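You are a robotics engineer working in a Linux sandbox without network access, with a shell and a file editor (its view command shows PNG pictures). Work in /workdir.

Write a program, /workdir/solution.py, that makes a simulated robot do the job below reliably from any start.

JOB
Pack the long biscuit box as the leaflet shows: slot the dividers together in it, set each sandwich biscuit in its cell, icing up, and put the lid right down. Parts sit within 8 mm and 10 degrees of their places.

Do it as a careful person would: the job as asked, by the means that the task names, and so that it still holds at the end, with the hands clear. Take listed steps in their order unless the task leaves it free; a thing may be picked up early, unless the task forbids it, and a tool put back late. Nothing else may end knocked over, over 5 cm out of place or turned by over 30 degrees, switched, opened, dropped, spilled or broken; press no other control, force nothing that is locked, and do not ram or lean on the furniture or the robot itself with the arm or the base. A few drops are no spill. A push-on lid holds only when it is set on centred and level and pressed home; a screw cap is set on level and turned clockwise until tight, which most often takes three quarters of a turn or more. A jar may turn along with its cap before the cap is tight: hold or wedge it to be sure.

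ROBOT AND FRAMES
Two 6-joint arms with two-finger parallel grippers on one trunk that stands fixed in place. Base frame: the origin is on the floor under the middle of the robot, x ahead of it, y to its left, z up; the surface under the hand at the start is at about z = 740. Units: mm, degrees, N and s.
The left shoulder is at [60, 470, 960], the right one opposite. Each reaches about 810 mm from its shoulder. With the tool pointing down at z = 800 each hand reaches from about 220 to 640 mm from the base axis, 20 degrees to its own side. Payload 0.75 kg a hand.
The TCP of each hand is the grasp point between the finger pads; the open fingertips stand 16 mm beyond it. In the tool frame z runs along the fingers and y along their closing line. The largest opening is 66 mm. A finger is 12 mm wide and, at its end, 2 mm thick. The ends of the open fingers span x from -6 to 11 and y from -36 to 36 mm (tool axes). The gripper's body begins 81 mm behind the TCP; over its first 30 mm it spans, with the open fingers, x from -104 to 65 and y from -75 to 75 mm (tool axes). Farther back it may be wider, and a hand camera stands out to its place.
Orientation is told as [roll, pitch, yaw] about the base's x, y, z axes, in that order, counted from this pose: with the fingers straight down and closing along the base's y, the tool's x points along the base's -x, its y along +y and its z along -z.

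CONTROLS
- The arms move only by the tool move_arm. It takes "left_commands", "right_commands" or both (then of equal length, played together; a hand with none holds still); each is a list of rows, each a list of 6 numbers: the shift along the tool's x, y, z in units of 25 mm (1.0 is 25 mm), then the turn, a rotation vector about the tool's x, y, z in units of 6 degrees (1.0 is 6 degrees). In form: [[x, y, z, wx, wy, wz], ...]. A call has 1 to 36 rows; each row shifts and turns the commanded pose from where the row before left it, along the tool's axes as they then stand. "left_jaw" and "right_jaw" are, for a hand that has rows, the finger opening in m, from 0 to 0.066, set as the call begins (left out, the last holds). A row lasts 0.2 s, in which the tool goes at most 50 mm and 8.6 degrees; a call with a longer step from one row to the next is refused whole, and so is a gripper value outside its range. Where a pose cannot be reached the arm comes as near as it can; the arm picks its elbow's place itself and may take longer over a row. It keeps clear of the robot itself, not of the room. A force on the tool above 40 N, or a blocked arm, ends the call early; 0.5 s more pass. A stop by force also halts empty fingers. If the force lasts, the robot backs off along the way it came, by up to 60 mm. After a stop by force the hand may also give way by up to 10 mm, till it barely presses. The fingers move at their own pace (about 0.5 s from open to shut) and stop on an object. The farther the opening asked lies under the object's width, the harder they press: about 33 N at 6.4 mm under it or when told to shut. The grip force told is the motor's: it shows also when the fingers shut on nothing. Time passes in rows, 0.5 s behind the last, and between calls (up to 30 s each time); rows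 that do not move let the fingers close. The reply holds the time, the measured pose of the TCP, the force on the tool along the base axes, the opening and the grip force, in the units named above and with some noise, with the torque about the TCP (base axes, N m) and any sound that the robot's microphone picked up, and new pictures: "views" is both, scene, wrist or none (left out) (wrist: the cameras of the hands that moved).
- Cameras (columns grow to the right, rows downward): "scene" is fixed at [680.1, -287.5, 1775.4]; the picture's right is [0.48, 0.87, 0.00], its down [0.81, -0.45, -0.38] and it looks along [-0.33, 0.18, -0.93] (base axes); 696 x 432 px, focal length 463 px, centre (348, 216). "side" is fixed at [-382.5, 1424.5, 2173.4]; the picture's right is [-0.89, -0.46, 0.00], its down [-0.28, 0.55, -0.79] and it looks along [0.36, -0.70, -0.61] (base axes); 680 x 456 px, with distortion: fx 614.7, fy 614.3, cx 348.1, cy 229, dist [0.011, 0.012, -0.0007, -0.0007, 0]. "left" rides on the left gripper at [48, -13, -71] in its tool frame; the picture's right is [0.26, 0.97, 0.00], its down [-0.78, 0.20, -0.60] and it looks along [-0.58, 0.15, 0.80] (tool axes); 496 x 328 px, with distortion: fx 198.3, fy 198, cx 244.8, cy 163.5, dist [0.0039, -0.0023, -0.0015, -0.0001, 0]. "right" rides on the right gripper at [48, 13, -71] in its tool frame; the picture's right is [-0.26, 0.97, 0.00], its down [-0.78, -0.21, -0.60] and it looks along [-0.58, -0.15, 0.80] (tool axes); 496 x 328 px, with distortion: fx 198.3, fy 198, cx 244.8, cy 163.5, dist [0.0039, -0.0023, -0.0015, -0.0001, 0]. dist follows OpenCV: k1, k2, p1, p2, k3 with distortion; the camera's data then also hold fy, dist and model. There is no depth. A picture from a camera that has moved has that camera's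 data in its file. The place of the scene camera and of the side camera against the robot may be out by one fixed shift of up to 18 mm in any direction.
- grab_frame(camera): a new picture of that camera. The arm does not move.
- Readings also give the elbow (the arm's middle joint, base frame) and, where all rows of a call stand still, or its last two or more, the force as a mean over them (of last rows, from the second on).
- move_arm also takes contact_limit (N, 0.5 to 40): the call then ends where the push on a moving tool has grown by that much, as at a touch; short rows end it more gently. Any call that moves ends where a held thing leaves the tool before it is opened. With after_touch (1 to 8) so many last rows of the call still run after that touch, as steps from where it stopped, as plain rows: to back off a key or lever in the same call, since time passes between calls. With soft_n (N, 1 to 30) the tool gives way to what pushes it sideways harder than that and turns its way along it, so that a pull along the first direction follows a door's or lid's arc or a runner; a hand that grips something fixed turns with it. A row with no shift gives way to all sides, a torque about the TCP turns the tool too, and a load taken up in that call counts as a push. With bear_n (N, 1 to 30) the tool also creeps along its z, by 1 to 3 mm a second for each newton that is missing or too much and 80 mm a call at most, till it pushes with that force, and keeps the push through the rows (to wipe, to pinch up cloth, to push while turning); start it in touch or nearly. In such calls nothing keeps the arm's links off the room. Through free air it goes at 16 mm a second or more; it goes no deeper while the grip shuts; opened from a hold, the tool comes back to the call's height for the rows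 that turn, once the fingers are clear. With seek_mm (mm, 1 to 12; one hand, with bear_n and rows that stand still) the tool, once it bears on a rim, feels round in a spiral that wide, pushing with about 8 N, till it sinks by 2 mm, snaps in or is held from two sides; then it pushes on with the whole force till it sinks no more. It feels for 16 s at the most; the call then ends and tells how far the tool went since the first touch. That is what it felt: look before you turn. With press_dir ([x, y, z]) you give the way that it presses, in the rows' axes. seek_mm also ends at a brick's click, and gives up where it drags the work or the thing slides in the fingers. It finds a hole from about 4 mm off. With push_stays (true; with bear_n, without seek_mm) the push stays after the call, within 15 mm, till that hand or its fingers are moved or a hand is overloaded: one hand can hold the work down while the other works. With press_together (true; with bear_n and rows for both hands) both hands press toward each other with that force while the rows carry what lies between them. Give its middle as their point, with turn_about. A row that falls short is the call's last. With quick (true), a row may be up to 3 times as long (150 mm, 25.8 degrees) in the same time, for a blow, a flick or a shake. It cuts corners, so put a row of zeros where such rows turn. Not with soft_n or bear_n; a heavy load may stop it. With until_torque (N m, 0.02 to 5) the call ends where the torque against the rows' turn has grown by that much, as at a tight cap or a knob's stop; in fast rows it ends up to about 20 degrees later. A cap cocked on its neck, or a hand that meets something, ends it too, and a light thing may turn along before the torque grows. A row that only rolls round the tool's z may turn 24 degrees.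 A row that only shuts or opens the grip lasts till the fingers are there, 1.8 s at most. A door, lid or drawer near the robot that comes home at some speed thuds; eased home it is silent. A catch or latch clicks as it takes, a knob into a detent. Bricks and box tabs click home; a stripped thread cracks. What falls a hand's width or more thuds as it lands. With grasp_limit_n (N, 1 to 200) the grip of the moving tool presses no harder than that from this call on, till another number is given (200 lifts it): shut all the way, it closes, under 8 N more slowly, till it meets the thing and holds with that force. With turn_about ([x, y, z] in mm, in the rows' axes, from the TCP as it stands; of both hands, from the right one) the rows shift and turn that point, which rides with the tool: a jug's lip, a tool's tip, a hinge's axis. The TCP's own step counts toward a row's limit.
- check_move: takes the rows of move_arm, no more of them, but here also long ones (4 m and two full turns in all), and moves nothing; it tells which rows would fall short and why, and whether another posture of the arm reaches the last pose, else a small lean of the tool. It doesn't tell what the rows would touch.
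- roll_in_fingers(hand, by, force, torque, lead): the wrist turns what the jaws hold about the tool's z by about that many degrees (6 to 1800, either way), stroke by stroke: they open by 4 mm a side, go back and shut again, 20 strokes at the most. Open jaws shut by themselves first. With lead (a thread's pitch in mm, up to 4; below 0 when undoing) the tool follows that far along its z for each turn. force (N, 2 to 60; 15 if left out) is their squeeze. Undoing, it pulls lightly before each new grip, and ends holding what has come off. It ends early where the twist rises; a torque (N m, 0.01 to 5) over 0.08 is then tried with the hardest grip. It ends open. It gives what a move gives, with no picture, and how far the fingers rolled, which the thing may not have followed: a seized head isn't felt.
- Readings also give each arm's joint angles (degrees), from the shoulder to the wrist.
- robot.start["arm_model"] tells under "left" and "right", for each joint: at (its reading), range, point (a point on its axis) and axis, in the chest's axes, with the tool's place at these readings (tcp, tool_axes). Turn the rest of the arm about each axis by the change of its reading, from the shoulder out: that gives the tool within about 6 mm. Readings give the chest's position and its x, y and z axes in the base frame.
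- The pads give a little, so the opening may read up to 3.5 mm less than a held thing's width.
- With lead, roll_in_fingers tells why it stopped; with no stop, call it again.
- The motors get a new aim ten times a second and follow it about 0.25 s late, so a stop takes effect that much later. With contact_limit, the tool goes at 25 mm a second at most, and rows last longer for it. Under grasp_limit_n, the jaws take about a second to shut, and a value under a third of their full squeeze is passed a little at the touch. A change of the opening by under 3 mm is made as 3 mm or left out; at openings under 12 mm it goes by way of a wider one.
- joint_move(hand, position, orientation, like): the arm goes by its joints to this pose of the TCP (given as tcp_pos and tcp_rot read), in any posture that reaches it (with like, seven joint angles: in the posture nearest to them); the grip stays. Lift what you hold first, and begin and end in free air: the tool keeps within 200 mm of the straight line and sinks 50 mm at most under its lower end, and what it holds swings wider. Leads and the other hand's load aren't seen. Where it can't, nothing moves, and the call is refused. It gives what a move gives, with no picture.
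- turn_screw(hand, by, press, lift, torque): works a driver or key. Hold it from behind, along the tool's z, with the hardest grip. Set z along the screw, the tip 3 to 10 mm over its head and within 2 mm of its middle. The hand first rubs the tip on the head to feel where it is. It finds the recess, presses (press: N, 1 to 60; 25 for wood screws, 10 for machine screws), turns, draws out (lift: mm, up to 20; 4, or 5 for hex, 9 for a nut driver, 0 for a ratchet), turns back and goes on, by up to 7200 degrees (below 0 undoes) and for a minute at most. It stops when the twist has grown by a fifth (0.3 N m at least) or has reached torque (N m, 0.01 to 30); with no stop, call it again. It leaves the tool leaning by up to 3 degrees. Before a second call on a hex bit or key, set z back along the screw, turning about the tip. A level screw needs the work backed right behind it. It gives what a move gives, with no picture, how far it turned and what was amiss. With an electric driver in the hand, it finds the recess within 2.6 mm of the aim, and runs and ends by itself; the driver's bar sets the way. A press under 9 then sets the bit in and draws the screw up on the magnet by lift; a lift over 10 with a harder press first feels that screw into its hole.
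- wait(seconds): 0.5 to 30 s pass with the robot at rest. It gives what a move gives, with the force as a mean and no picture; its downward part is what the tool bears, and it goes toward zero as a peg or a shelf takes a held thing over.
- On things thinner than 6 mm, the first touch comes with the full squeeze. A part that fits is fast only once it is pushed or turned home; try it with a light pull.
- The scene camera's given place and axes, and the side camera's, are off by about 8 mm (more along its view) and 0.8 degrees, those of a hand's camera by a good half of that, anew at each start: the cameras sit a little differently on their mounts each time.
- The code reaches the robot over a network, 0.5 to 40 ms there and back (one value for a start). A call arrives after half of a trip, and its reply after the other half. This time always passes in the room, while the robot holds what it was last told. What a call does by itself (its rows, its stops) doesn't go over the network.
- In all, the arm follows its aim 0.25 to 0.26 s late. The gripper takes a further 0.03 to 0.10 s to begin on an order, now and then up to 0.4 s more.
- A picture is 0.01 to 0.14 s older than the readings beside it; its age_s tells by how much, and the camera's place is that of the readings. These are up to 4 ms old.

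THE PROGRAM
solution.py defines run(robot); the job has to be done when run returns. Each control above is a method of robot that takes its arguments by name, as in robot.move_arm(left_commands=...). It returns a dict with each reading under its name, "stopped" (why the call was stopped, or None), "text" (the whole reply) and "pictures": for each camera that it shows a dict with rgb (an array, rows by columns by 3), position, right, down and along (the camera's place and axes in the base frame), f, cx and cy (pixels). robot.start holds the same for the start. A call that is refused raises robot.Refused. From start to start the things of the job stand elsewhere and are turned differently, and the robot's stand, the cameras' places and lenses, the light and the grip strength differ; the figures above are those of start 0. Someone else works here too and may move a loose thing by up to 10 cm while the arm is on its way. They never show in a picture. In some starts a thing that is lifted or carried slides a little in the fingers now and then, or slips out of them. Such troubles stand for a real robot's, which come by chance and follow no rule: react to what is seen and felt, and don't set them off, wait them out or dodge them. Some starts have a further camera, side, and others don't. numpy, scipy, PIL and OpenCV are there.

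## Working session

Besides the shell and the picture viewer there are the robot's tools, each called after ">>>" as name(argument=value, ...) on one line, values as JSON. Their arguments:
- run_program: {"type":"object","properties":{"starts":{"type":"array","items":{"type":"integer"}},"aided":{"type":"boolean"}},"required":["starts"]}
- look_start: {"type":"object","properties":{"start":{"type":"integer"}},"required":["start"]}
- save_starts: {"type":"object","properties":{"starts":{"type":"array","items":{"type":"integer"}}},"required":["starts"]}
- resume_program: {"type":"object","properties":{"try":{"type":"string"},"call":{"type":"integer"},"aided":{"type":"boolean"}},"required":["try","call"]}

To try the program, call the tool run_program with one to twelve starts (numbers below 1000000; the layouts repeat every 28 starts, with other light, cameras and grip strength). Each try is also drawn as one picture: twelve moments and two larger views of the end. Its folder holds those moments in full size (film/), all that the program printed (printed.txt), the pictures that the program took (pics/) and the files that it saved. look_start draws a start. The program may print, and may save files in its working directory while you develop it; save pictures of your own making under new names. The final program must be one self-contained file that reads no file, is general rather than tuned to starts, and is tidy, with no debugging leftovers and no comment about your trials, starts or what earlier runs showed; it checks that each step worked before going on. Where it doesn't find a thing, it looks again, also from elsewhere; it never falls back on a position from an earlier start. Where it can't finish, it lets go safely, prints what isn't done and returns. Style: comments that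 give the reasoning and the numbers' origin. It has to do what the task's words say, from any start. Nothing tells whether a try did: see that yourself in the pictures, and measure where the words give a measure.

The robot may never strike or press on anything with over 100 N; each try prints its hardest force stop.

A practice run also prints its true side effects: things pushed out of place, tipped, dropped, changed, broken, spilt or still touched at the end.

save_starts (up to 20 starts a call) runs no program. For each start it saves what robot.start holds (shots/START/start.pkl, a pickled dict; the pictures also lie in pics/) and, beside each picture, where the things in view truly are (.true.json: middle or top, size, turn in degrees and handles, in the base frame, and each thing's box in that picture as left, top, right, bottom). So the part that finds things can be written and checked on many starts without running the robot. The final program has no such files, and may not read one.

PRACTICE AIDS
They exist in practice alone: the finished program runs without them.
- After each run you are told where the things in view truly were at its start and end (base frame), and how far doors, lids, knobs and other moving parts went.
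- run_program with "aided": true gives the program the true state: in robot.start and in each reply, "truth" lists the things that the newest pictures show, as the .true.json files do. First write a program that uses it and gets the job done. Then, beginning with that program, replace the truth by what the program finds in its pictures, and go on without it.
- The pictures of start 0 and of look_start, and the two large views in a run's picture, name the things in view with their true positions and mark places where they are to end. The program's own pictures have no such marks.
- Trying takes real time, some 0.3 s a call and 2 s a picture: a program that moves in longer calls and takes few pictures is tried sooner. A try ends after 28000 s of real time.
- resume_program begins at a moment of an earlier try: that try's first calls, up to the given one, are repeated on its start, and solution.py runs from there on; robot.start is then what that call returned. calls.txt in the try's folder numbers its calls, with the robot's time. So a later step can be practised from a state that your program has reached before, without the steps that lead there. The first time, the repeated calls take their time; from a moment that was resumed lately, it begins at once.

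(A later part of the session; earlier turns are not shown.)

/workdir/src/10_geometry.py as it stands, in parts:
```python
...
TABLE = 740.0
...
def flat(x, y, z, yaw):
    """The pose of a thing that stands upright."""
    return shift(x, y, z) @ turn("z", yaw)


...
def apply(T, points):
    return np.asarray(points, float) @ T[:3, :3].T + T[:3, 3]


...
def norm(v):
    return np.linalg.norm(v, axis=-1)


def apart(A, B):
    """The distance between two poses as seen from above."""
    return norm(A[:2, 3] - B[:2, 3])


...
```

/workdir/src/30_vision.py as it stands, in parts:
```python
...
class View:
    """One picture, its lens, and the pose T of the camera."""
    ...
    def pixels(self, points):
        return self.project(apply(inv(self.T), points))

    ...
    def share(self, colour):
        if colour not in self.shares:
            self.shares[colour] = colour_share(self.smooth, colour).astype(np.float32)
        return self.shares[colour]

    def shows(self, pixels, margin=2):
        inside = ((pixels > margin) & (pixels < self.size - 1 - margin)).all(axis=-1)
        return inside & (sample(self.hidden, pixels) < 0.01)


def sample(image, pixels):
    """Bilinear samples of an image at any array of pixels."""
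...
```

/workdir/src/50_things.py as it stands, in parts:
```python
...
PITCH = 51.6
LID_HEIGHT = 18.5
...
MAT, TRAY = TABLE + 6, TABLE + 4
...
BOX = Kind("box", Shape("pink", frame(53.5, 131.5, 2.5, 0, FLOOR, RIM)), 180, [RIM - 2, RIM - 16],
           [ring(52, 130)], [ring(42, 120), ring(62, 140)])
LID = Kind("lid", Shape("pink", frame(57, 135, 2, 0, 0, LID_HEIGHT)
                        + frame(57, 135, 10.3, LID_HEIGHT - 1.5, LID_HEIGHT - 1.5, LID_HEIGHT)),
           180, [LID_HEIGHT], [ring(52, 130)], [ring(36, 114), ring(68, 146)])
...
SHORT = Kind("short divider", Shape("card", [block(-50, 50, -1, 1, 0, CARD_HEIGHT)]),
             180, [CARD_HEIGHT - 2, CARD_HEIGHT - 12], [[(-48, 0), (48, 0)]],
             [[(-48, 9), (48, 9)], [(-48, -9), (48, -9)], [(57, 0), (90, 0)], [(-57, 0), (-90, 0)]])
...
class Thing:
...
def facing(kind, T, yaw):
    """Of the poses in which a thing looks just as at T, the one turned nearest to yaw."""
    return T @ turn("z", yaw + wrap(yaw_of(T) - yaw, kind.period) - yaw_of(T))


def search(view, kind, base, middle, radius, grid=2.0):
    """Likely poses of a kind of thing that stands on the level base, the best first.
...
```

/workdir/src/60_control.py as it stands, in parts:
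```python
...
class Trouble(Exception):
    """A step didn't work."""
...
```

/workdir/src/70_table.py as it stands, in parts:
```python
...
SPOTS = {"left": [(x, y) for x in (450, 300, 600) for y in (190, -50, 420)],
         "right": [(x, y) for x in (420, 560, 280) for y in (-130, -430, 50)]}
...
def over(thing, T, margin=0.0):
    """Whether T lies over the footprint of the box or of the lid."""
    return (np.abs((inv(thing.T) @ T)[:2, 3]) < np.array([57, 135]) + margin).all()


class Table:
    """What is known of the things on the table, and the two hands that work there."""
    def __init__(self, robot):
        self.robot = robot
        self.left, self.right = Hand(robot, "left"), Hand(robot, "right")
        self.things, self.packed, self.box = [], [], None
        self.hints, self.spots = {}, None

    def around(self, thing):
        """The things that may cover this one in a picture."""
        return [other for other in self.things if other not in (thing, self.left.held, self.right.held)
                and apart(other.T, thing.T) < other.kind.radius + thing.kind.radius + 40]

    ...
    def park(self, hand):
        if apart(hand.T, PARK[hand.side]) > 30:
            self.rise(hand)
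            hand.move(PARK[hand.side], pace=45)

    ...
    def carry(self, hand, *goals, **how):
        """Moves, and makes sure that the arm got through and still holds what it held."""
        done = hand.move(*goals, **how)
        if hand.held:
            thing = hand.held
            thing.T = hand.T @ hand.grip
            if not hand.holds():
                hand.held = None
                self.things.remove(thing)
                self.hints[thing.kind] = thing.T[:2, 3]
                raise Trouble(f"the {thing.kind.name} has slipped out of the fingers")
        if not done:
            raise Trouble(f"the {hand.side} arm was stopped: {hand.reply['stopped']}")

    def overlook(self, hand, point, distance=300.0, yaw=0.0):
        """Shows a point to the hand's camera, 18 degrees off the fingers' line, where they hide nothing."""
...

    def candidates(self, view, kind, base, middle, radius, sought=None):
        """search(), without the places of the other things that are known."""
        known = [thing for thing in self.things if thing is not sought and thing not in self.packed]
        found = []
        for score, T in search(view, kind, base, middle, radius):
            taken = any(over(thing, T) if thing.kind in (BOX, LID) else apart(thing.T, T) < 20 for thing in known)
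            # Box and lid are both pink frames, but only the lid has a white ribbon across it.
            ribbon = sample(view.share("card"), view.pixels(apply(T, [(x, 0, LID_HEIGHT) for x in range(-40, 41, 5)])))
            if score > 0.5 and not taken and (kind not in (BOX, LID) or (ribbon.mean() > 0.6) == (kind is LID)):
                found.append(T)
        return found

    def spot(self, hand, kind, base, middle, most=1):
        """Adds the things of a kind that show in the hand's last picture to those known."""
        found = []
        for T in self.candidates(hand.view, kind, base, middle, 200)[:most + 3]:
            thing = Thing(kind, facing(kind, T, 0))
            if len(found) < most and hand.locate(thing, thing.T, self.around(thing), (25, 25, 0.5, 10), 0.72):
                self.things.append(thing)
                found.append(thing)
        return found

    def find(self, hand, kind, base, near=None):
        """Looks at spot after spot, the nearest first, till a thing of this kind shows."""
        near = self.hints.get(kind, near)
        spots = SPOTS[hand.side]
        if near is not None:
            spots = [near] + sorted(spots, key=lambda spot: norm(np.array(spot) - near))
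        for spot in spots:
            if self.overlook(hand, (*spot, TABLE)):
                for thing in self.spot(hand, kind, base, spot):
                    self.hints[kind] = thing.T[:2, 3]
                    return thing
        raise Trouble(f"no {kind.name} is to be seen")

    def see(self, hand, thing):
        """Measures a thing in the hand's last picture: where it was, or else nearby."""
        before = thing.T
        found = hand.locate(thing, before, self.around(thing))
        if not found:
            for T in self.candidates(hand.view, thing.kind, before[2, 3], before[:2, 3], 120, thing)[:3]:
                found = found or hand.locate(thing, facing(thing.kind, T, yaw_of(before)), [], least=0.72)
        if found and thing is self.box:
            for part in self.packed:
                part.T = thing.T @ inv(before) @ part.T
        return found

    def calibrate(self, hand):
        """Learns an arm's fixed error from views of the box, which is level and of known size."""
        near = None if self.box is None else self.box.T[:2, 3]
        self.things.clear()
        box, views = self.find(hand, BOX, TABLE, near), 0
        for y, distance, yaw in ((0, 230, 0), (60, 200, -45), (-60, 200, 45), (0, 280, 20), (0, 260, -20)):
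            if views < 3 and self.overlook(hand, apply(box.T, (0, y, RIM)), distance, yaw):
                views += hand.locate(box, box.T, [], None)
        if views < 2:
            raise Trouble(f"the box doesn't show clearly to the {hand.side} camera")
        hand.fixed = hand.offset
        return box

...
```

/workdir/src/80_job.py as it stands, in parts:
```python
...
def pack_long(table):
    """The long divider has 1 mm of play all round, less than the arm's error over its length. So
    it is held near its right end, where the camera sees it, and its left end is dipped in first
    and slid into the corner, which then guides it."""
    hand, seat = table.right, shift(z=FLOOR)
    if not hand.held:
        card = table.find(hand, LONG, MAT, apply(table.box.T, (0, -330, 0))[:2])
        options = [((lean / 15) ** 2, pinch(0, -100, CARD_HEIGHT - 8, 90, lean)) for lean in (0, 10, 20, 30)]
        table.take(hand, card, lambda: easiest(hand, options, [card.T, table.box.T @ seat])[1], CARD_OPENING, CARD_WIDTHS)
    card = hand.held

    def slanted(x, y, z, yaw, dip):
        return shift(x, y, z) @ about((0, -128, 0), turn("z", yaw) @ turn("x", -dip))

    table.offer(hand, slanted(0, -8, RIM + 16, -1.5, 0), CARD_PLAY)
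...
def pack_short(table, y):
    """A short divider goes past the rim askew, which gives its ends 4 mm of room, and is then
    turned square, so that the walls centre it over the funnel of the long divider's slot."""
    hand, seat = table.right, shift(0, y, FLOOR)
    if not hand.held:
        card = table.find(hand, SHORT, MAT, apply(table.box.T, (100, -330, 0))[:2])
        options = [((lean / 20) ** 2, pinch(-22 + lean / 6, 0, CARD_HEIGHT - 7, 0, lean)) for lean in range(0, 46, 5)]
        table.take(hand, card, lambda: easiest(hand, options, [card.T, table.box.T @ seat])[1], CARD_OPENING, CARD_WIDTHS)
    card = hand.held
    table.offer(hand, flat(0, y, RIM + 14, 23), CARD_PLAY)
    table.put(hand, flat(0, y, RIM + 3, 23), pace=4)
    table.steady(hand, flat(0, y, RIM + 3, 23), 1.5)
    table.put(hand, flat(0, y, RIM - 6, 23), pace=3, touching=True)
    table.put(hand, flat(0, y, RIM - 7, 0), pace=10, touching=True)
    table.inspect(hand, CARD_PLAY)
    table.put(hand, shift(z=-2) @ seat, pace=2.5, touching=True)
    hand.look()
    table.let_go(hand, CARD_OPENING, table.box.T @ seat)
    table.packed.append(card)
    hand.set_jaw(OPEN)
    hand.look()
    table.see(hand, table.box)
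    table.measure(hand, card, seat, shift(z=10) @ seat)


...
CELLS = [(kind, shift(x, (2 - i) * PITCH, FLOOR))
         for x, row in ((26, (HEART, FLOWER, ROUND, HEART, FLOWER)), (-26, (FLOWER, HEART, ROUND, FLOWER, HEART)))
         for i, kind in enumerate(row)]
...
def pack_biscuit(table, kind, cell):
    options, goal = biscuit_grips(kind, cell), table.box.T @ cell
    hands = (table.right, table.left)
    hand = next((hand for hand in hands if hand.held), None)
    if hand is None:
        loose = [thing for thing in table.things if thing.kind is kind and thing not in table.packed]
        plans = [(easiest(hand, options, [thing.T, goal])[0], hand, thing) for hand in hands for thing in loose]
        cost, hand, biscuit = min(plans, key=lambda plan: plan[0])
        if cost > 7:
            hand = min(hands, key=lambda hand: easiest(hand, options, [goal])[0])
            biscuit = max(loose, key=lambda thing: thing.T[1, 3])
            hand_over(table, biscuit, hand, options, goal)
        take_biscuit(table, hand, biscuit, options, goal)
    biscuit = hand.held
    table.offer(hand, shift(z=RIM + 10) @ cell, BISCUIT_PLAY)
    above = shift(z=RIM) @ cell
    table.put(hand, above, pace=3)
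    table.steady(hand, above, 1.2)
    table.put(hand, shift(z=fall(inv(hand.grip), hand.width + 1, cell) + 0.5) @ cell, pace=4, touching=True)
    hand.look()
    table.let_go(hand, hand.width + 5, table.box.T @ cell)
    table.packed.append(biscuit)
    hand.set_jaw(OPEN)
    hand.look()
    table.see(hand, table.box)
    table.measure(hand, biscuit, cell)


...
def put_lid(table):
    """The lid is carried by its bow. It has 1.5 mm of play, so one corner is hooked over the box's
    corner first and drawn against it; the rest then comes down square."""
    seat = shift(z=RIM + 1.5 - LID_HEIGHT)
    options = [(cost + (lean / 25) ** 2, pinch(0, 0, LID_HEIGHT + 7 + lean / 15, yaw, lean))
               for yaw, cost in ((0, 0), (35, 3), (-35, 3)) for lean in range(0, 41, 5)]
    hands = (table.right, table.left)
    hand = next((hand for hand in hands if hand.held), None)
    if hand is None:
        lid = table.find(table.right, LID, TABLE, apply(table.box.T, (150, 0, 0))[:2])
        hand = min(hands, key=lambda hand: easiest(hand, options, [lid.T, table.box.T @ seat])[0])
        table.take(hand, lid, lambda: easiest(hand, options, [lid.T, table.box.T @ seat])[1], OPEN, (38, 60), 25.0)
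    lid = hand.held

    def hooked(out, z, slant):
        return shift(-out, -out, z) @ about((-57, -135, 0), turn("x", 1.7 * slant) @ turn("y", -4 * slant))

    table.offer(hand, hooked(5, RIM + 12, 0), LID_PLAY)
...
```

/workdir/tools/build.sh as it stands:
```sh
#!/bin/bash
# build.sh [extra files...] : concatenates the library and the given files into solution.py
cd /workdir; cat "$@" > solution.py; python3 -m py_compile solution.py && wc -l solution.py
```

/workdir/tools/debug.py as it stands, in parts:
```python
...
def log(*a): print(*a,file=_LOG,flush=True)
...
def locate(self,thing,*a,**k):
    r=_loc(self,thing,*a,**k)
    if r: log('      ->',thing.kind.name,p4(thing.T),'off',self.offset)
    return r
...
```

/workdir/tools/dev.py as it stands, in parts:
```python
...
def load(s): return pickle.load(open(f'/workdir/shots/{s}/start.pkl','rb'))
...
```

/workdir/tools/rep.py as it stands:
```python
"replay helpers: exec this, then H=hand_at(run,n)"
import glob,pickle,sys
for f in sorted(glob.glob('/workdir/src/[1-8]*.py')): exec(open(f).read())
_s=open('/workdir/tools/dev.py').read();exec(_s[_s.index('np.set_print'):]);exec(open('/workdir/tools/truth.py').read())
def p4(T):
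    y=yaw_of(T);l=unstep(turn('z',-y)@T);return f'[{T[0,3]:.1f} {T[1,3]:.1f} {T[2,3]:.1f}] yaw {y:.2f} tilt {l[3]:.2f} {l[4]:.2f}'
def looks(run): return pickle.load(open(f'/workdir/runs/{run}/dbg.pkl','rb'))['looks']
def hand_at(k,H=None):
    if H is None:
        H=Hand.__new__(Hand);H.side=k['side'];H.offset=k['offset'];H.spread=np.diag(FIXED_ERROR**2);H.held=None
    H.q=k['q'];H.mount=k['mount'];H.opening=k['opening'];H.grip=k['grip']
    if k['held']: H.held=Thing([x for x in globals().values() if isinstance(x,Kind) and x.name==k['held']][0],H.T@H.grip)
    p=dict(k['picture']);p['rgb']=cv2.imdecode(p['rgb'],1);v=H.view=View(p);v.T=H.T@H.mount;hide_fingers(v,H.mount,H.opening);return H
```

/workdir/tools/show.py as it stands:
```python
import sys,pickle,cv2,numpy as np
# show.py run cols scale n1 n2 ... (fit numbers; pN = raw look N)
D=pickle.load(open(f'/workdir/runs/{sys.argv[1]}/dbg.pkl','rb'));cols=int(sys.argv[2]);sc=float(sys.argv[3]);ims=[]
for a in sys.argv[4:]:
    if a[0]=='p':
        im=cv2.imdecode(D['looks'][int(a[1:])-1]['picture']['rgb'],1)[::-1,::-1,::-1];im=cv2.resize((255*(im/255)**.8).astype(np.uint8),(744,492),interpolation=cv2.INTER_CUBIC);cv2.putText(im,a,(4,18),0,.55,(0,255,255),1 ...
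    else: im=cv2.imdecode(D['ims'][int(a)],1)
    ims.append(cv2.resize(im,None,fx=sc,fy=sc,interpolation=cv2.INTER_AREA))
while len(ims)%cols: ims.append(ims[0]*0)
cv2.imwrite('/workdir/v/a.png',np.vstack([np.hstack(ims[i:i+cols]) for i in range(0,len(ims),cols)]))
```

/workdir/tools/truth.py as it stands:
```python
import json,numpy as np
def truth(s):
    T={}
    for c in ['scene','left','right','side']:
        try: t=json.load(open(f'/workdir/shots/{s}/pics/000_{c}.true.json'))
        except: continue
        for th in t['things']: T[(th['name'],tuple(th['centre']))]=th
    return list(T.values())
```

```bash
cd /workdir && for r in runs/018_start0 runs/018_start1; do grep -B12 -m1 TROUBLE $r/log.txt | cut -c1-130; done; python3 - <<'E'
import pickle,cv2,numpy as np
ims=[]
for r in ('018_start0','018_start1'):
    D=pickle.load(open(f'/workdir/runs/{r}/dbg.pkl','rb'));k=sorted(D['ims'])[-3:]
    ims.append(np.hstack([cv2.resize(cv2.imdecode(D['ims'][i],1),None,fx=.7,fy=.7,interpolation=cv2.INTER_AREA) for i in k]))
cv2.imwrite('/workdir/v/a.png',np.vstack(ims))
E
```

```text
look 37 right t=221.7 open 65.8 [376.1 -430.4 934.3] yaw 0.36 tilt -0.04 -0.15
   fit 57 locate short divider m50 s0.57 pic 37 
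look 38 right t=224.4 open 65.8 [514.3 -432.0 935.3] yaw -0.00 tilt -0.04 0.10
   fit 58 locate short divider m31 s0.58 pic 38 
   fit 59 locate short divider m29 s0.34 pic 38 
   fit 60 locate short divider m28 s0.33 pic 38 
look 39 right t=227.8 open 65.8 [236.9 -430.9 937.8] yaw -0.34 tilt -0.05 -0.83
   fit 61 locate short divider m45 s0.78 pic 39 
      -> short divider [457.0 -463.2 746.0] yaw 0.59 tilt 0.00 0.00 off [ 0.27 -0.13  0.02 -1.68  0.07  0.63]
look 40 right t=230.9 open 65.8 [437.4 -456.0 789.9] yaw 0.90 tilt 0.48 0.81
   fit 62 locate short divider m41 s0.48 pic 40 
   fit 63 locate short divider m42 s0.49 pic 40 
TROUBLE the short divider isn't where it was
   fit 8 locate box m317 s0.92 pic 8 
      -> box [407.1 -16.1 740.0] yaw 19.97 tilt 0.00 0.00 off [ 0.11 -0.09 -0.08 -0.61  1.37  0.62]
look 9 right t=34.0 open 65.9 [473.0 -325.9 932.9] yaw -0.20 tilt -0.33 0.49
   fit 9 locate long divider m83 s0.57 pic 9 
   fit 10 locate long divider m91 s0.59 pic 9 
   fit 11 locate long divider m66 s0.50 pic 9 
   fit 12 locate long divider m84 s0.55 pic 9 
look 10 right t=37.1 open 65.9 [514.5 -427.5 932.7] yaw -0.41 tilt 0.18 0.44
   fit 13 locate long divider m84 s0.76 pic 10 
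      -> long divider [426.8 -418.4 746.0] yaw 79.44 tilt 0.00 0.00 off [ 0.22 -0.03 -0.02 -0.37  1.02 -1.06]
look 11 right t=45.3 open 65.9 [525.4 -430.8 790.8] yaw 169.64 tilt -0.59 0.05
   fit 14 locate long divider m90 s0.38 pic 11 
TROUBLE the long divider isn't where it was
```

View /workdir/v/a.png

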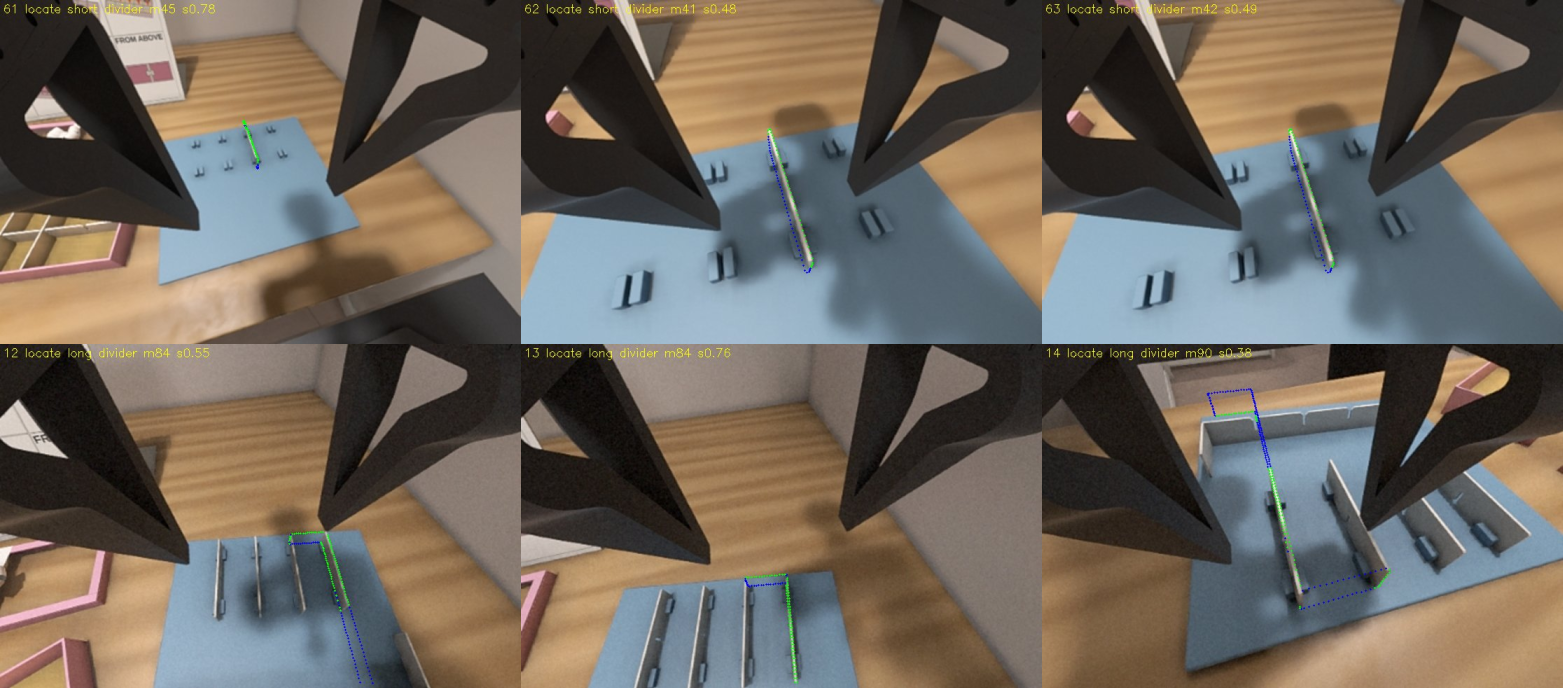

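```bash
cd /workdir && cat > tools/t16.py <<'E'
exec(open('/workdir/tools/rep.py').read())
def ch(rgb): return np.stack([np.log((rgb[...,0]+4)/(rgb[...,1]+4)),np.log((rgb[...,2]+4)/(rgb[...,1]+4))],-1)
rows={k:[] for k in('wood','mat','tray','lit')}
for s in range(28):
    st=load(s)
    for c in('left','right'):
        v=View(st['pictures'][c]);C=ch(v.smooth);lit=v.smooth.max(-1);ok=(lit>70)&(lit<245)
        w=ok&(C[...,1]<-.25)&(C[...,0]>.15);m=ok&(C[...,1]-C[...,0]>.25)&(C[...,0]<-.08)
        if w.sum()>3000: rows['wood'].append(np.median(C[w],0));rows['lit'].append([np.median(lit[w]),np.std(v.rgb[...,1][w]-v.smooth[...,1][w])])
        if m.sum()>500 and w.sum()>3000: rows['mat'].append(np.r_[np.median(C[m],0),np.median(C[m],0)-np.median(C[w],0)])
for k,r in rows.items():
    if r: r=np.array(r);print(k,len(r),r.mean(0),r.std(0),r.min(0),r.max(0))
H=hand_at(looks('018_start0')[39]);v=H.view;T=flat(457,-458.5,746,1)
p=v.pixels(apply(T,(10,0,26)));u,w=p.round().astype(int);print(ch(v.smooth[w,u-8:u+14]).T,v.smooth[w,u-8:u+14].max(-1).round())
E
python3 tools/t16.py
```

```text
wood 56 [ 0.26 -0.41] [0.03 0.03] [ 0.2  -0.47] [ 0.31 -0.35]
mat 30 [-0.27  0.16 -0.53  0.57] [0.03 0.03 0.01 0.01] [-0.33  0.12 -0.55  0.55] [-0.21  0.21 -0.5   0.6 ]
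lit 56 [142.29   1.42] [15.11  0.5 ] [108.27   0.64] [174.28   2.94]
[[-0.2  -0.19 -0.12 -0.02  0.03  0.05  0.05  0.01 -0.05 -0.13 -0.18 -0.21 -0.22 -0.22 -0.22 -0.22 -0.22 -0.22 -0.22 -0.22 -0.23 -0.23]
 [ 0.14  0.13  0.08 -0.01 -0.05 -0.06 -0.05 -0.02  0.04  0.1   0.13  0.14  0.15  0.15  0.15  0.15  0.15  0.15  0.15  0.15  0.16  0.15]] [ 85.  80.  76.  97. 144. 158. 140. 106.  92.  93.  96.  98. 100. 103. 110. 117. 122. 126. 131. 135. 138. 140.]
```

```bash
cd /workdir && python3 - <<'E'
s=open('src/70_table.py').read()
a=s.index('    def candidates(');b=s.index('    def see(')
s=s[:a]+'''    def candidates(self, view, kind, base, middle, radius, sought=None):
        """search(), without the places of the other things that are known."""
        known = [thing for thing in self.things if thing is not sought and thing not in self.packed]
        found = []
        for score, T in search(view, kind, base, middle, radius):
            taken = any(over(thing, T) if thing.kind in (BOX, LID) else apart(thing.T, T) < 20 for thing in known)
            # Box and lid are both pink frames, but only the lid has a white ribbon across it.
            ribbon = sample(view.share("card"), view.pixels(apply(T, [(x, 0, LID_HEIGHT) for x in range(-40, 41, 5)])))
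            if score > 0.5 and not taken and (kind not in (BOX, LID) or (ribbon.mean() > 0.6) == (kind is LID)):
                found.append(T)
        return found

    def spot(self, hand, kind, base, middle, most=1):
        """Adds the things of a kind that the hand's last picture shows well to those known."""
        found = []
        for T in self.candidates(hand.view, kind, base, middle, 200)[:most + 3]:
            thing = Thing(kind, facing(kind, T, 0))
            if (len(found) < most and hand.view.shows(hand.view.pixels(apply(T, kind.shape.points))).mean() > 0.7
                    and hand.locate(thing, thing.T, self.around(thing), (25, 25, 0.5, 10), 0.72)):
                self.things.append(thing)
                found.append(thing)
        return found

    def loose(self, kind):
        return [thing for thing in self.things if thing.kind is kind and thing not in self.packed]

    def forget(self, thing):
        """The next search for a thing that has got lost begins where it was last."""
        self.things.remove(thing)
        self.hints[thing.kind] = thing.T[:2, 3]

    def find(self, hand, kind, base, near, most=1):
        """Looks near a point from three sides, and then all over the table, till such a thing shows."""
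        near = self.hints.get(kind, near)
        spots = sorted(SPOTS[hand.side], key=lambda spot: norm(np.array(spot) - near))
        # No two searches in a row look from the same side.
        self.searches += 1
        for spot, yaw in [(near, 0), (near, 55), (near, -55)] + [(spot, 0) for spot in spots]:
            if not self.loose(kind) and self.overlook(hand, (*spot, TABLE), yaw=yaw + 20 * (self.searches % 3 - 1)):
                self.spot(hand, kind, base, spot, most)
        if not self.loose(kind):
            raise Trouble(f"no {kind.name} is to be seen")
        return self.loose(kind)[0]

'''+s[b:]
s=s.replace('''                self.things.remove(thing)
                self.hints[thing.kind] = thing.T[:2, 3]
                raise''','''                self.forget(thing)
                raise''').replace('''                self.things.remove(thing)
                raise''','''                self.forget(thing)
                raise''')
s=s.replace("self.hints, self.spots = {}, None","self.hints, self.searches, self.spots = {}, 0, None")
s=s.replace("near = None if self.box is None else self.box.T[:2, 3]","near = SPOTS[hand.side][0] if self.box is None else self.box.T[:2, 3]")
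s=s.replace("found = hand.locate(thing, before, self.around(thing))","# Seen edge on, little more of a divider shows than its top.\n        found = hand.locate(thing, before, self.around(thing), least=0.4 if thing.kind is SHORT else 0.55)")
open('src/70_table.py','w').write(s)
s=open('src/80_job.py').read()
s=s.replace("apply(table.box.T, (0, -330, 0))[:2]","table.box.T[:2, 3] + (-30, -330)").replace("apply(table.box.T, (100, -330, 0))[:2])","table.box.T[:2, 3] + (100, -330), 4)").replace("apply(table.box.T, (150, 0, 0))[:2]","table.box.T[:2, 3] + (150, 0)")
s=s.replace('''        loose = [thing for thing in table.things if thing.kind is kind and thing not in table.packed]
''','''        table.find(table.left, kind, TRAY, SPOTS["left"][0])
        loose = table.loose(kind)
''')
open('src/80_job.py','w').write(s)
E
cat > src/90_run.py <<'E'


# ---------------------------------------------------------------------------------------------
# The job.
# ---------------------------------------------------------------------------------------------

def run(robot):
    table = Table(robot)
    steps = [("find the box", Table.get_bearings), ("put in the long divider", pack_long)]
    steps += [(f"put in short divider {i + 1}", pack_short, (1.5 - i) * PITCH) for i in range(4)]
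    steps += [("find the biscuits", take_stock)]
    steps += [(f"put the {kind.name} in cell {i + 1}", pack_biscuit, kind, cell) for i, (kind, cell) in enumerate(CELLS)]
    steps += [("put on the lid", put_lid)]
    failures = 0
    while steps and failures < 3:
        name, do, *details = steps[0]
        try:
            do(table, *details)
            steps, failures = steps[1:], 0
        except Trouble as trouble:
            failures += 1
    for hand in (table.right, table.left):
        table.park(hand)
    print("Not done: " + "; ".join(name for name, *_ in steps) if steps else "The box is packed.")
E
tools/build.sh src/*.py tools/debug.py && python3 tools/mock.py 9
cat > tools/sum.sh <<'E'
#!/bin/bash
# sum.sh run... : condensed log
for r in "$@"; do echo "== $r"; grep 'IN BOX\|MEASURED\|TROUBLE\|SOUND\|STOPPED\|^shut\|Error' /workdir/runs/$r/log.txt | cut -c1-110 | sed 's/ divider//; s/ biscuit//; s/   IN BOX/IN/; s/   MEASURED/=>/; s/^shut \([a-z]\)[a-z]* \([0-9.]* [0-9.]*\).*/shut \1 \2/; s/ yaw//; s/ tilt//'; done
E
chmod +x tools/sum.sh
```

```text
1326 solution.py
Not done: put in the long divider; put in short divider 1; put in short divider 2; put in short divider 3; put in short divider 4; find the biscuits; put the heart in cell 1; put the flower in cell 2; put the round biscuit in cell 3; put the heart in cell 4; put the flower in cell 5; put the flower in cell 6; put the heart in cell 7; put the round biscuit in cell 8; put the flower in cell 9; put the heart in cell 10; put on the lid
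mock 9: t=102 calls=61 pics=22 real=8 lo- sh- sh- sh- sh- he- fl- ro- he- fl- fl- he- ro- fl- he- li-
```

>>> run_program(starts=[0,1])

```text
start 0: the program ran to its end; ended at 469 s after 264 calls; force stops 0; side effects: none; picture: runs/019_start0/film.png
truly, at the start (base frame, mm): long biscuit box middle [369.0, -132.0, 757.0], turned -98.0 degrees; long divider middle [331.0, -439.0, 759.0], turned -90.0 degrees; short divider middle [460.0, -364.0, 759.0], turned 0.0 degrees; short divider middle [461.0, -414.0, 759.0], turned 0.0 degrees; short divider middle [461.0, -464.0, 759.0], turned 0.0 degrees; short divider middle [461.0, -514.0, 759.0], turned 0.0 degrees; heart sandwich biscuit middle [370.0, 106.0, 754.0], turned -93.0 degrees; flower sandwich biscuit middle [311.0, 242.0, 754.0], turned -93.0 degrees; round sandwich biscuit middle [505.0, 165.0, 754.0], turned -93.0 degrees; heart sandwich biscuit middle [377.0, 238.0, 754.0], turned -93.0 degrees; flower sandwich biscuit middle [436.0, 103.0, 754.0], turned -93.0 degrees; flower sandwich biscuit middle [308.0, 176.0, 754.0], turned -93.0 degrees; heart sandwich biscuit middle [443.0, 234.0, 754.0], turned -93.0 degrees; round sandwich biscuit middle [502.0, 99.0, 754.0], turned -93.0 degrees; flower sandwich biscuit middle [374.0, 172.0, 754.0], turned -93.0 degrees; heart sandwich biscuit middle [304.0, 110.0, 754.0], turned -93.0 degrees
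truly, at the end (base frame, mm): long biscuit box middle [373.0, -128.0, 757.0], turned -98.0 degrees; long divider middle [373.0, -128.0, 757.0], turned -98.0 degrees; short divider middle [369.0, -154.0, 757.0], turned -8.0 degrees; short divider middle [362.0, -205.0, 757.0], turned -8.0 degrees; short divider middle [377.0, -102.0, 757.0], turned -14.0 degrees; short divider middle [384.0, -50.0, 757.0], turned 7.0 degrees; heart sandwich biscuit middle [370.0, 106.0, 754.0], turned -93.0 degrees; flower sandwich biscuit middle [311.0, 242.0, 754.0], turned -93.0 degrees; round sandwich biscuit middle [234.0, -18.0, 750.0], turned -88.0 degrees; heart sandwich biscuit middle [377.0, 238.0, 754.0], turned -93.0 degrees; flower sandwich biscuit middle [411.0, -85.0, 754.0], turned -99.0 degrees; flower sandwich biscuit middle [308.0, 176.0, 754.0], turned -93.0 degrees; heart sandwich biscuit middle [443.0, 234.0, 754.0], turned -93.0 degrees; round sandwich biscuit middle [502.0, 99.0, 754.0], turned -93.0 degrees; flower sandwich biscuit middle [374.0, 172.0, 754.0], turned -93.0 degrees; heart sandwich biscuit middle [415.0, -24.0, 754.0], turned -98.0 degrees
Not done: put the round biscuit in cell 3; put the heart in cell 4; put the flower in cell 5; put the flower in cell 6; put the heart in cell 7; put the round biscuit in cell 8; put the flower in cell 9; put the heart in cell 10; put on the lid

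start 1: the program ran to its end; ended at 706 s after 405 calls; force stops 0; side effects: none; picture: runs/019_start1/film.png
truly, at the start (base frame, mm): long biscuit box middle [410.0, -16.0, 757.0], turned -71.0 degrees; long divider middle [389.0, -333.0, 759.0], turned -101.0 degrees; short divider middle [531.0, -284.0, 759.0], turned -11.0 degrees; short divider middle [521.0, -333.0, 759.0], turned -11.0 degrees; short divider middle [512.0, -382.0, 759.0], turned -11.0 degrees; short divider middle [502.0, -431.0, 759.0], turned -11.0 degrees; heart sandwich biscuit middle [460.0, 229.0, 754.0], turned -90.0 degrees; flower sandwich biscuit middle [395.0, 361.0, 754.0], turned -90.0 degrees; round sandwich biscuit middle [592.0, 294.0, 754.0], turned -90.0 degrees; heart sandwich biscuit middle [461.0, 361.0, 754.0], turned -90.0 degrees; flower sandwich biscuit middle [526.0, 228.0, 754.0], turned -90.0 degrees; flower sandwich biscuit middle [394.0, 295.0, 754.0], turned -90.0 degrees; heart sandwich biscuit middle [527.0, 361.0, 754.0], turned -90.0 degrees; round sandwich biscuit middle [592.0, 228.0, 754.0], turned -90.0 degrees; flower sandwich biscuit middle [460.0, 295.0, 754.0], turned -90.0 degrees; heart sandwich biscuit middle [394.0, 229.0, 754.0], turned -90.0 degrees
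truly, at the end (base frame, mm): long biscuit box middle [415.0, -7.0, 757.0], turned -70.0 degrees; long divider middle [416.0, -6.0, 757.0], turned -70.0 degrees; short divider middle [442.0, -79.0, 757.0], turned 17.0 degrees; short divider middle [425.0, -30.0, 757.0], turned 20.0 degrees; short divider middle [389.0, 67.0, 757.0], turned 19.0 degrees; short divider middle [407.0, 19.0, 757.0], turned 19.0 degrees; heart sandwich biscuit middle [405.0, 100.0, 754.0], turned -74.0 degrees; flower sandwich biscuit middle [475.0, -97.0, 754.0], turned -69.0 degrees; round sandwich biscuit middle [442.0, 0.0, 754.0], turned -69.0 degrees; heart sandwich biscuit middle [427.0, -110.0, 754.0], turned -68.0 degrees; flower sandwich biscuit middle [356.0, 82.0, 754.0], turned -71.0 degrees; flower sandwich biscuit middle [425.0, 52.0, 754.0], turned -70.0 degrees; heart sandwich biscuit middle [465.0, -49.0, 754.0], turned -66.0 degrees; round sandwich biscuit middle [389.0, -15.0, 754.0], turned -69.0 degrees; flower sandwich biscuit middle [406.0, -63.0, 754.0], turned -68.0 degrees; heart sandwich biscuit middle [371.0, 32.0, 754.0], turned -68.0 degrees
Not done: put on the lid
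```

```bash
cd /workdir; tools/sum.sh 019_start0 019_start1
```

```text
== 019_start0
shut r 0.8 33.1
IN long [11.3 -12.1 53.1] -2.58 -0.59 -1.28
IN long [4.5 -8.8 49.7] -1.52 -0.37 -0.21
IN long [-0.3 0.4 30.2] -0.13 -3.40 0.07
IN long [-1.5 0.8 26.7] -0.07 -0.68 0.26
IN long [0.3 0.3 4.5] 0.10 0.17 0.13
=> long [0.4 0.2 4.0] 0.03 -0.14 0.26
shut r 0.8 33.0
IN short [6.0 76.6 50.7] 22.20 -0.42 -0.83
IN short [-1.1 78.1 29.1] -0.01 0.07 -0.19
=> short [-0.7 79.5 3.2] 0.00 0.55 0.22
shut r 0.8 33.3
IN short [4.7 25.6 51.6] 22.49 -0.68 -0.92
IN short [-0.4 26.5 26.9] -0.22 -0.08 0.05
=> short [-1.6 25.7 2.8] -0.36 0.23 0.41
shut r 0.8 33.6
IN short [-0.0 -28.3 47.5] 22.19 -0.42 -0.35
IN short [-0.5 -25.9 26.9] 0.33 0.13 -0.37
=> short [-0.3 -25.5 3.4] 0.39 0.09 0.14
shut r 0.8 32.8
IN short [6.3 -78.5 51.3] 22.34 -0.41 -0.89
IN short [2.5 -76.5 49.9] 23.12 -0.05 -0.58
IN short [-0.7 -77.3 27.3] 0.25 -0.25 -0.04
=> short [-1.6 -77.7 2.8] 0.03 0.35 0.42
PLAY STOPPED stopped in row 2 (right hand): the held thing left the tool; the commanded pose is now the measur
shut r 0.0 6.3
TROUBLE the fingers have missed the heart
shut r 29.1 4.5
IN heart [23.2 101.8 45.4] -0.96 1.66 -0.64
=> heart None
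shut l 30.2 3.1
IN flower [25.7 52.1 49.8] 0.83 0.88 -1.25
=> flower [26.7 47.7 6.1] -1.20 -0.42 -2.57
shut l 29.1 5.2
PLAY STOPPED None ["right hand out of reach, approached as far as the arm can: row 4 (row 4: the arm would mee
TROUBLE the right arm was stopped: None
PLAY STOPPED None ["right hand out of reach, approached as far as the arm can: row 1 (row 1: the arm would mee
TROUBLE the right arm was stopped: None
PLAY STOPPED None ["right hand out of reach, approached as far as the arm can: row 2 (row 2: the arm would mee
TROUBLE the right arm was stopped: None
== 019_start1
shut r 0.8 28.9
IN long [5.4 -24.4 41.8] -2.25 -3.44 -0.09
IN long [5.3 -7.3 51.8] -1.90 -0.13 0.21
IN long [-1.7 -0.7 29.5] -0.29 -3.70 0.28
IN long [-0.2 2.2 25.2] 0.10 0.42 0.34
IN long [-0.6 -0.6 3.1] -0.06 -0.45 0.19
=> long [-0.4 -0.4 4.0] -0.17 -0.13 0.25
shut r 0.8 28.9
IN short [4.3 72.3 46.6] 21.62 -0.92 0.63
IN short [-0.5 76.5 41.7] 22.91 -0.52 0.82
IN short [1.7 78.5 29.2] 0.51 -0.34 -0.73
=> short [-0.7 77.7 3.1] -0.26 0.18 0.28
shut r 0.8 29.1
IN short [4.7 18.9 49.4] 22.00 -1.05 -0.18
IN short [0.5 24.9 49.4] 22.61 -0.28 -0.32
IN short [0.7 27.0 28.1] 0.43 -0.56 -0.70
=> short [-0.3 25.9 3.4] -0.34 0.12 0.10
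shut r 0.8 28.8
IN short [2.8 -30.3 48.9] 22.90 -0.48 -0.35
IN short [-0.6 -25.9 27.3] 0.14 0.47 0.21
=> short [-0.9 -27.1 3.2] -0.12 0.32 0.19
shut r 0.8 28.9
IN short [0.0 -78.8 49.4] 22.51 -0.40 -0.69
IN short [0.5 -78.2 27.0] 0.18 0.48 0.06
=> short [-1.4 -79.3 3.0] -0.30 0.68 0.38
shut l 30.9 3.6
IN heart [30.3 107.9 45.7] 2.93 -0.10 -0.10
IN heart [29.2 105.0 47.1] 0.50 -0.42 -0.14
=> heart [27.3 104.3 3.9] -2.39 -0.54 -0.95
shut l 31.7 2.5
IN flower [29.0 49.2 45.2] -0.57 -0.09 -0.43
=> flower [28.3 52.4 4.5] 0.12 -0.03 -0.08
shut l 30.4 5.1
IN round [30.8 1.4 47.5] -0.70 0.61 0.12
=> round [28.0 0.9 3.4] 1.04 -0.58 -0.33
shut l 30.9 2.8
IN heart [23.0 -51.8 47.9] -0.73 -1.17 -1.12
=> heart [27.6 -57.3 6.0] -0.66 0.77 0.56
shut l 30.9 3.0
shut r 31.3 2.9
IN flower [31.4 -107.0 47.2] -0.14 1.75 1.70
IN flower [26.9 -101.0 46.6] -1.63 1.23 0.13
=> flower [25.0 -104.3 4.2] 1.50 0.01 -0.62
shut l 29.4 4.9
IN flower [-22.8 106.8 41.7] 0.38 0.84 -0.58
IN flower [-24.4 102.4 48.0] -0.36 -0.16 -0.30
=> flower [-26.0 103.8 4.7] -1.15 -0.32 0.04
shut l 30.0 4.5
IN heart [-25.3 54.1 43.9] -1.96 0.33 -0.30
=> heart [-27.7 51.5 3.2] 2.60 0.01 0.23
shut l 32.5 2.5
IN round [-17.7 -1.3 46.2] -0.93 -1.20 -2.00
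IN round [-24.7 -0.2 48.6] 0.88 -1.85 -1.06
=> round [-27.4 0.1 3.3] 0.88 -0.35 0.19
shut l 29.6 4.9
IN flower [-18.9 -46.1 43.4] -0.01 -0.10 -0.57
IN flower [-25.2 -54.6 47.7] 0.56 0.15 0.32
=> flower None
shut l 30.7 3.7
shut r 30.4 3.8
IN heart [-26.9 -103.4 48.4] -1.91 -0.61 -1.17
=> heart [-24.5 -101.5 3.4] 2.13 -0.24 0.27
TROUBLE the right arm can't reach [597.  -0. 812.]
TROUBLE the right arm can't reach [597.  -0. 812.]
TROUBLE the right arm can't reach [597.  -0. 812.]
```

```bash
cd /workdir; grep -n 'STOPPED' runs/019_start0/log.txt | cut -c1-330; awk '/^look 3[5-9]|^look 4|^look 5|^look 6|^shut|TROUBLE|MEASURED|IN BOX/' runs/019_start0/log.txt | tail -52 | cut -c1-120
```

```text
209:PLAY STOPPED stopped in row 2 (right hand): the held thing left the tool; the commanded pose is now the measured one []
253:PLAY STOPPED None ["right hand out of reach, approached as far as the arm can: row 4 (row 4: the arm would meet the robot's body; short by 3.0 mm and 0.0 degrees)"]
258:PLAY STOPPED None ["right hand out of reach, approached as far as the arm can: row 1 (row 1: the arm would meet the robot's body; short by 6.0 mm and 1.0 degrees)"]
263:PLAY STOPPED None ["right hand out of reach, approached as far as the arm can: row 2 (row 2: the arm would meet the robot's body; short by 5.0 mm and 0.0 degrees)"]
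shut right 0.8 33.6 [444.2 -364.7 761.5] yaw 0.96 tilt 0.35 -0.03
   IN BOX short divider [-0.0 -28.3 47.5] yaw 22.19 tilt -0.42 -0.35
   IN BOX short divider [-0.5 -25.9 26.9] yaw 0.33 tilt 0.13 -0.37
   MEASURED short divider [-0.3 -25.5 3.4] yaw 0.39 tilt 0.09 0.14
look 35 right t=222.9 open 66.0 [444.1 -409.1 795.9] yaw 0.88 tilt 0.46 -0.31
shut right 0.8 32.8 [440.4 -412.1 760.3] yaw 0.25 tilt 0.13 0.37
look 36 right t=236.5 open 0.8 [346.5 -213.8 805.6] yaw 14.04 tilt -0.56 -0.71
   IN BOX short divider [6.3 -78.5 51.3] yaw 22.34 tilt -0.41 -0.89
look 37 right t=238.4 open 0.8 [342.2 -211.7 804.3] yaw 14.66 tilt -0.17 0.03
   IN BOX short divider [2.5 -76.5 49.9] yaw 23.12 tilt -0.05 -0.58
look 38 right t=245.6 open 0.8 [339.1 -203.5 781.9] yaw -8.09 tilt -0.37 0.49
   IN BOX short divider [-0.7 -77.3 27.3] yaw 0.25 tilt -0.25 -0.04
look 39 right t=249.6 open 0.8 [339.4 -203.1 757.7] yaw -8.05 tilt -0.23 0.59
look 40 right t=254.6 open 66.0 [340.2 -203.4 789.5] yaw -7.72 tilt -0.10 0.40
   MEASURED short divider [-1.6 -77.7 2.8] yaw 0.03 tilt 0.35 0.42
look 41 left t=259.9 open 66.0 [414.4 190.1 898.3] yaw 0.50 tilt 0.59 0.20
look 42 left t=263.2 open 66.0 [388.6 -15.1 882.9] yaw -30.02 tilt 0.25 -15.17
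look 43 left t=267.6 open 66.0 [416.4 415.7 895.6] yaw -0.66 tilt -0.96 0.43
look 44 left t=270.9 open 66.0 [269.8 193.0 898.0] yaw 0.59 tilt 0.09 -0.45
look 45 left t=274.1 open 66.0 [254.2 -37.4 891.0] yaw -14.81 tilt 0.72 -4.71
look 46 left t=278.3 open 66.0 [268.4 419.4 897.4] yaw -0.37 tilt -0.60 -0.56
look 47 left t=282.0 open 66.0 [539.1 186.6 888.9] yaw 0.27 tilt -0.34 -9.12
look 48 left t=285.4 open 66.0 [506.8 5.9 860.1] yaw -29.79 tilt -0.01 -30.12
look 49 left t=289.7 open 66.0 [568.9 417.9 894.8] yaw -0.33 tilt -0.09 -0.15
look 50 right t=296.9 open 66.0 [313.8 102.6 788.0] yaw 40.75 tilt -0.95 -21.23
shut right 0.0 6.3 [309.4 104.4 764.6] yaw 40.65 tilt 0.08 -21.62
TROUBLE the fingers have missed the heart
look 51 right t=321.6 open 65.8 [309.4 102.9 787.8] yaw 41.01 tilt 0.16 -21.17
shut right 29.1 4.5 [310.2 106.2 756.1] yaw 40.68 tilt -0.47 -20.67
look 52 right t=342.0 open 29.1 [416.8 -34.9 798.0] yaw 35.97 tilt -0.13 -20.52
   IN BOX heart [23.2 101.8 45.4] yaw -0.96 tilt 1.66 -0.64
look 53 right t=352.6 open 29.1 [418.7 -34.6 764.7] yaw 36.98 tilt -0.89 -18.61
look 54 right t=357.3 open 66.0 [417.6 -33.9 788.9] yaw 36.71 tilt -0.46 -18.34
   MEASURED heart None
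look 55 left t=364.0 open 66.0 [433.4 95.5 792.6] yaw -33.26 tilt -0.26 -27.78
shut left 30.2 3.1 [437.5 101.6 760.6] yaw -32.10 tilt -0.50 -28.46
look 56 left t=382.9 open 30.2 [413.6 -83.8 805.0] yaw -38.75 tilt 1.06 -28.86
   IN BOX flower [25.7 52.1 49.8] yaw 0.83 tilt 0.88 -1.25
look 57 left t=390.1 open 30.2 [416.3 -83.9 767.4] yaw -39.40 tilt 0.25 -28.39
look 58 left t=395.8 open 66.0 [414.1 -81.5 773.4] yaw -39.54 tilt 0.57 -27.18
   MEASURED flower [26.7 47.7 6.1] yaw -1.20 tilt -0.42 -2.57
look 59 right t=404.9 open 66.0 [209.5 0.0 917.7] yaw -0.27 tilt -0.33 -1.61
look 60 left t=411.7 open 66.0 [211.4 0.2 918.5] yaw 0.05 tilt -0.01 -0.69
look 61 left t=415.7 open 66.0 [509.5 159.1 786.6] yaw -53.97 tilt -0.01 0.33
shut left 29.1 5.2 [510.2 159.0 754.5] yaw -48.81 tilt 0.13 -0.02
look 62 left t=440.7 open 29.1 [244.8 -18.4 799.0] yaw -45.05 tilt 0.70 -0.36
look 63 right t=454.6 open 66.0 [241.4 -15.4 789.9] yaw 44.30 tilt -0.56 -7.86
TROUBLE the right arm was stopped: None
look 64 right t=459.2 open 66.0 [238.9 -15.3 782.5] yaw 48.03 tilt -0.69 -7.00
TROUBLE the right arm was stopped: None
look 65 right t=463.8 open 66.0 [239.3 -14.9 783.6] yaw 48.54 tilt -0.21 -6.93
TROUBLE the right arm was stopped: None
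```

```bash
cd /workdir && python3 tools/show.py 019_start0 3 .7 p50 p52 p53 p54 p56 p57 p58 p62 p63; sed -n '/^look 41 /,/^look 50 /p' runs/019_start0/log.txt | grep -v '^look' | cut -c1-70 | head -30
```

```text
   fit 65 locate heart m61 s0.85 pic 41 
      -> heart [441.8 227.5 744.0] yaw -3.36 tilt 0.00 0.00 off [ 0.32
   fit 66 locate heart m64 s0.89 pic 41 
      -> heart [378.3 233.7 744.0] yaw -4.26 tilt 0.00 0.00 off [ 0.32
   fit 67 locate flower m60 s0.92 pic 41 
      -> flower [373.9 167.3 744.0] yaw -3.33 tilt 0.00 0.00 off [ 0.3
   fit 68 locate flower m65 s0.90 pic 41 
      -> flower [434.7 99.0 744.0] yaw -3.33 tilt 0.00 0.00 off [ 0.32
   fit 69 locate round biscuit m70 s0.97 pic 41 
      -> round biscuit [506.4 160.7 743.9] yaw -8.92 tilt 0.00 0.00 of
   fit 70 locate heart m27 s0.46 pic 42 
   fit 71 locate heart m33 s0.46 pic 42 
   fit 72 locate heart m46 s0.64 pic 42 
   fit 73 locate heart m25 s0.35 pic 42 
   fit 74 locate heart m46 s0.64 pic 42 
   fit 75 locate round biscuit m69 s0.96 pic 42 
      -> round biscuit [507.4 93.8 744.0] yaw -1.67 tilt 0.00 0.00 off
   fit 76 locate heart m69 s0.96 pic 44 
      -> heart [305.7 105.3 744.0] yaw -2.93 tilt 0.00 0.00 off [ 0.31
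   fit 77 locate flower m68 s0.94 pic 44 
      -> flower [313.6 237.8 744.0] yaw -2.92 tilt 0.00 0.00 off [ 0.3
   fit 78 locate flower m70 s0.97 pic 44 
      -> flower [309.7 172.1 744.0] yaw -3.69 tilt 0.00 0.00 off [ 0.3
   fit 79 locate heart m17 s0.32 pic 45 
   fit 80 locate heart m46 s0.64 pic 45 
   fit 81 locate heart m28 s0.39 pic 47 
   fit 82 locate heart m19 s0.27 pic 47 
   fit 83 locate heart m33 s0.46 pic 48 
   fit 84 locate heart m18 s0.25 pic 48 
   fit 85 locate heart m13 s0.18 pic 48 
```

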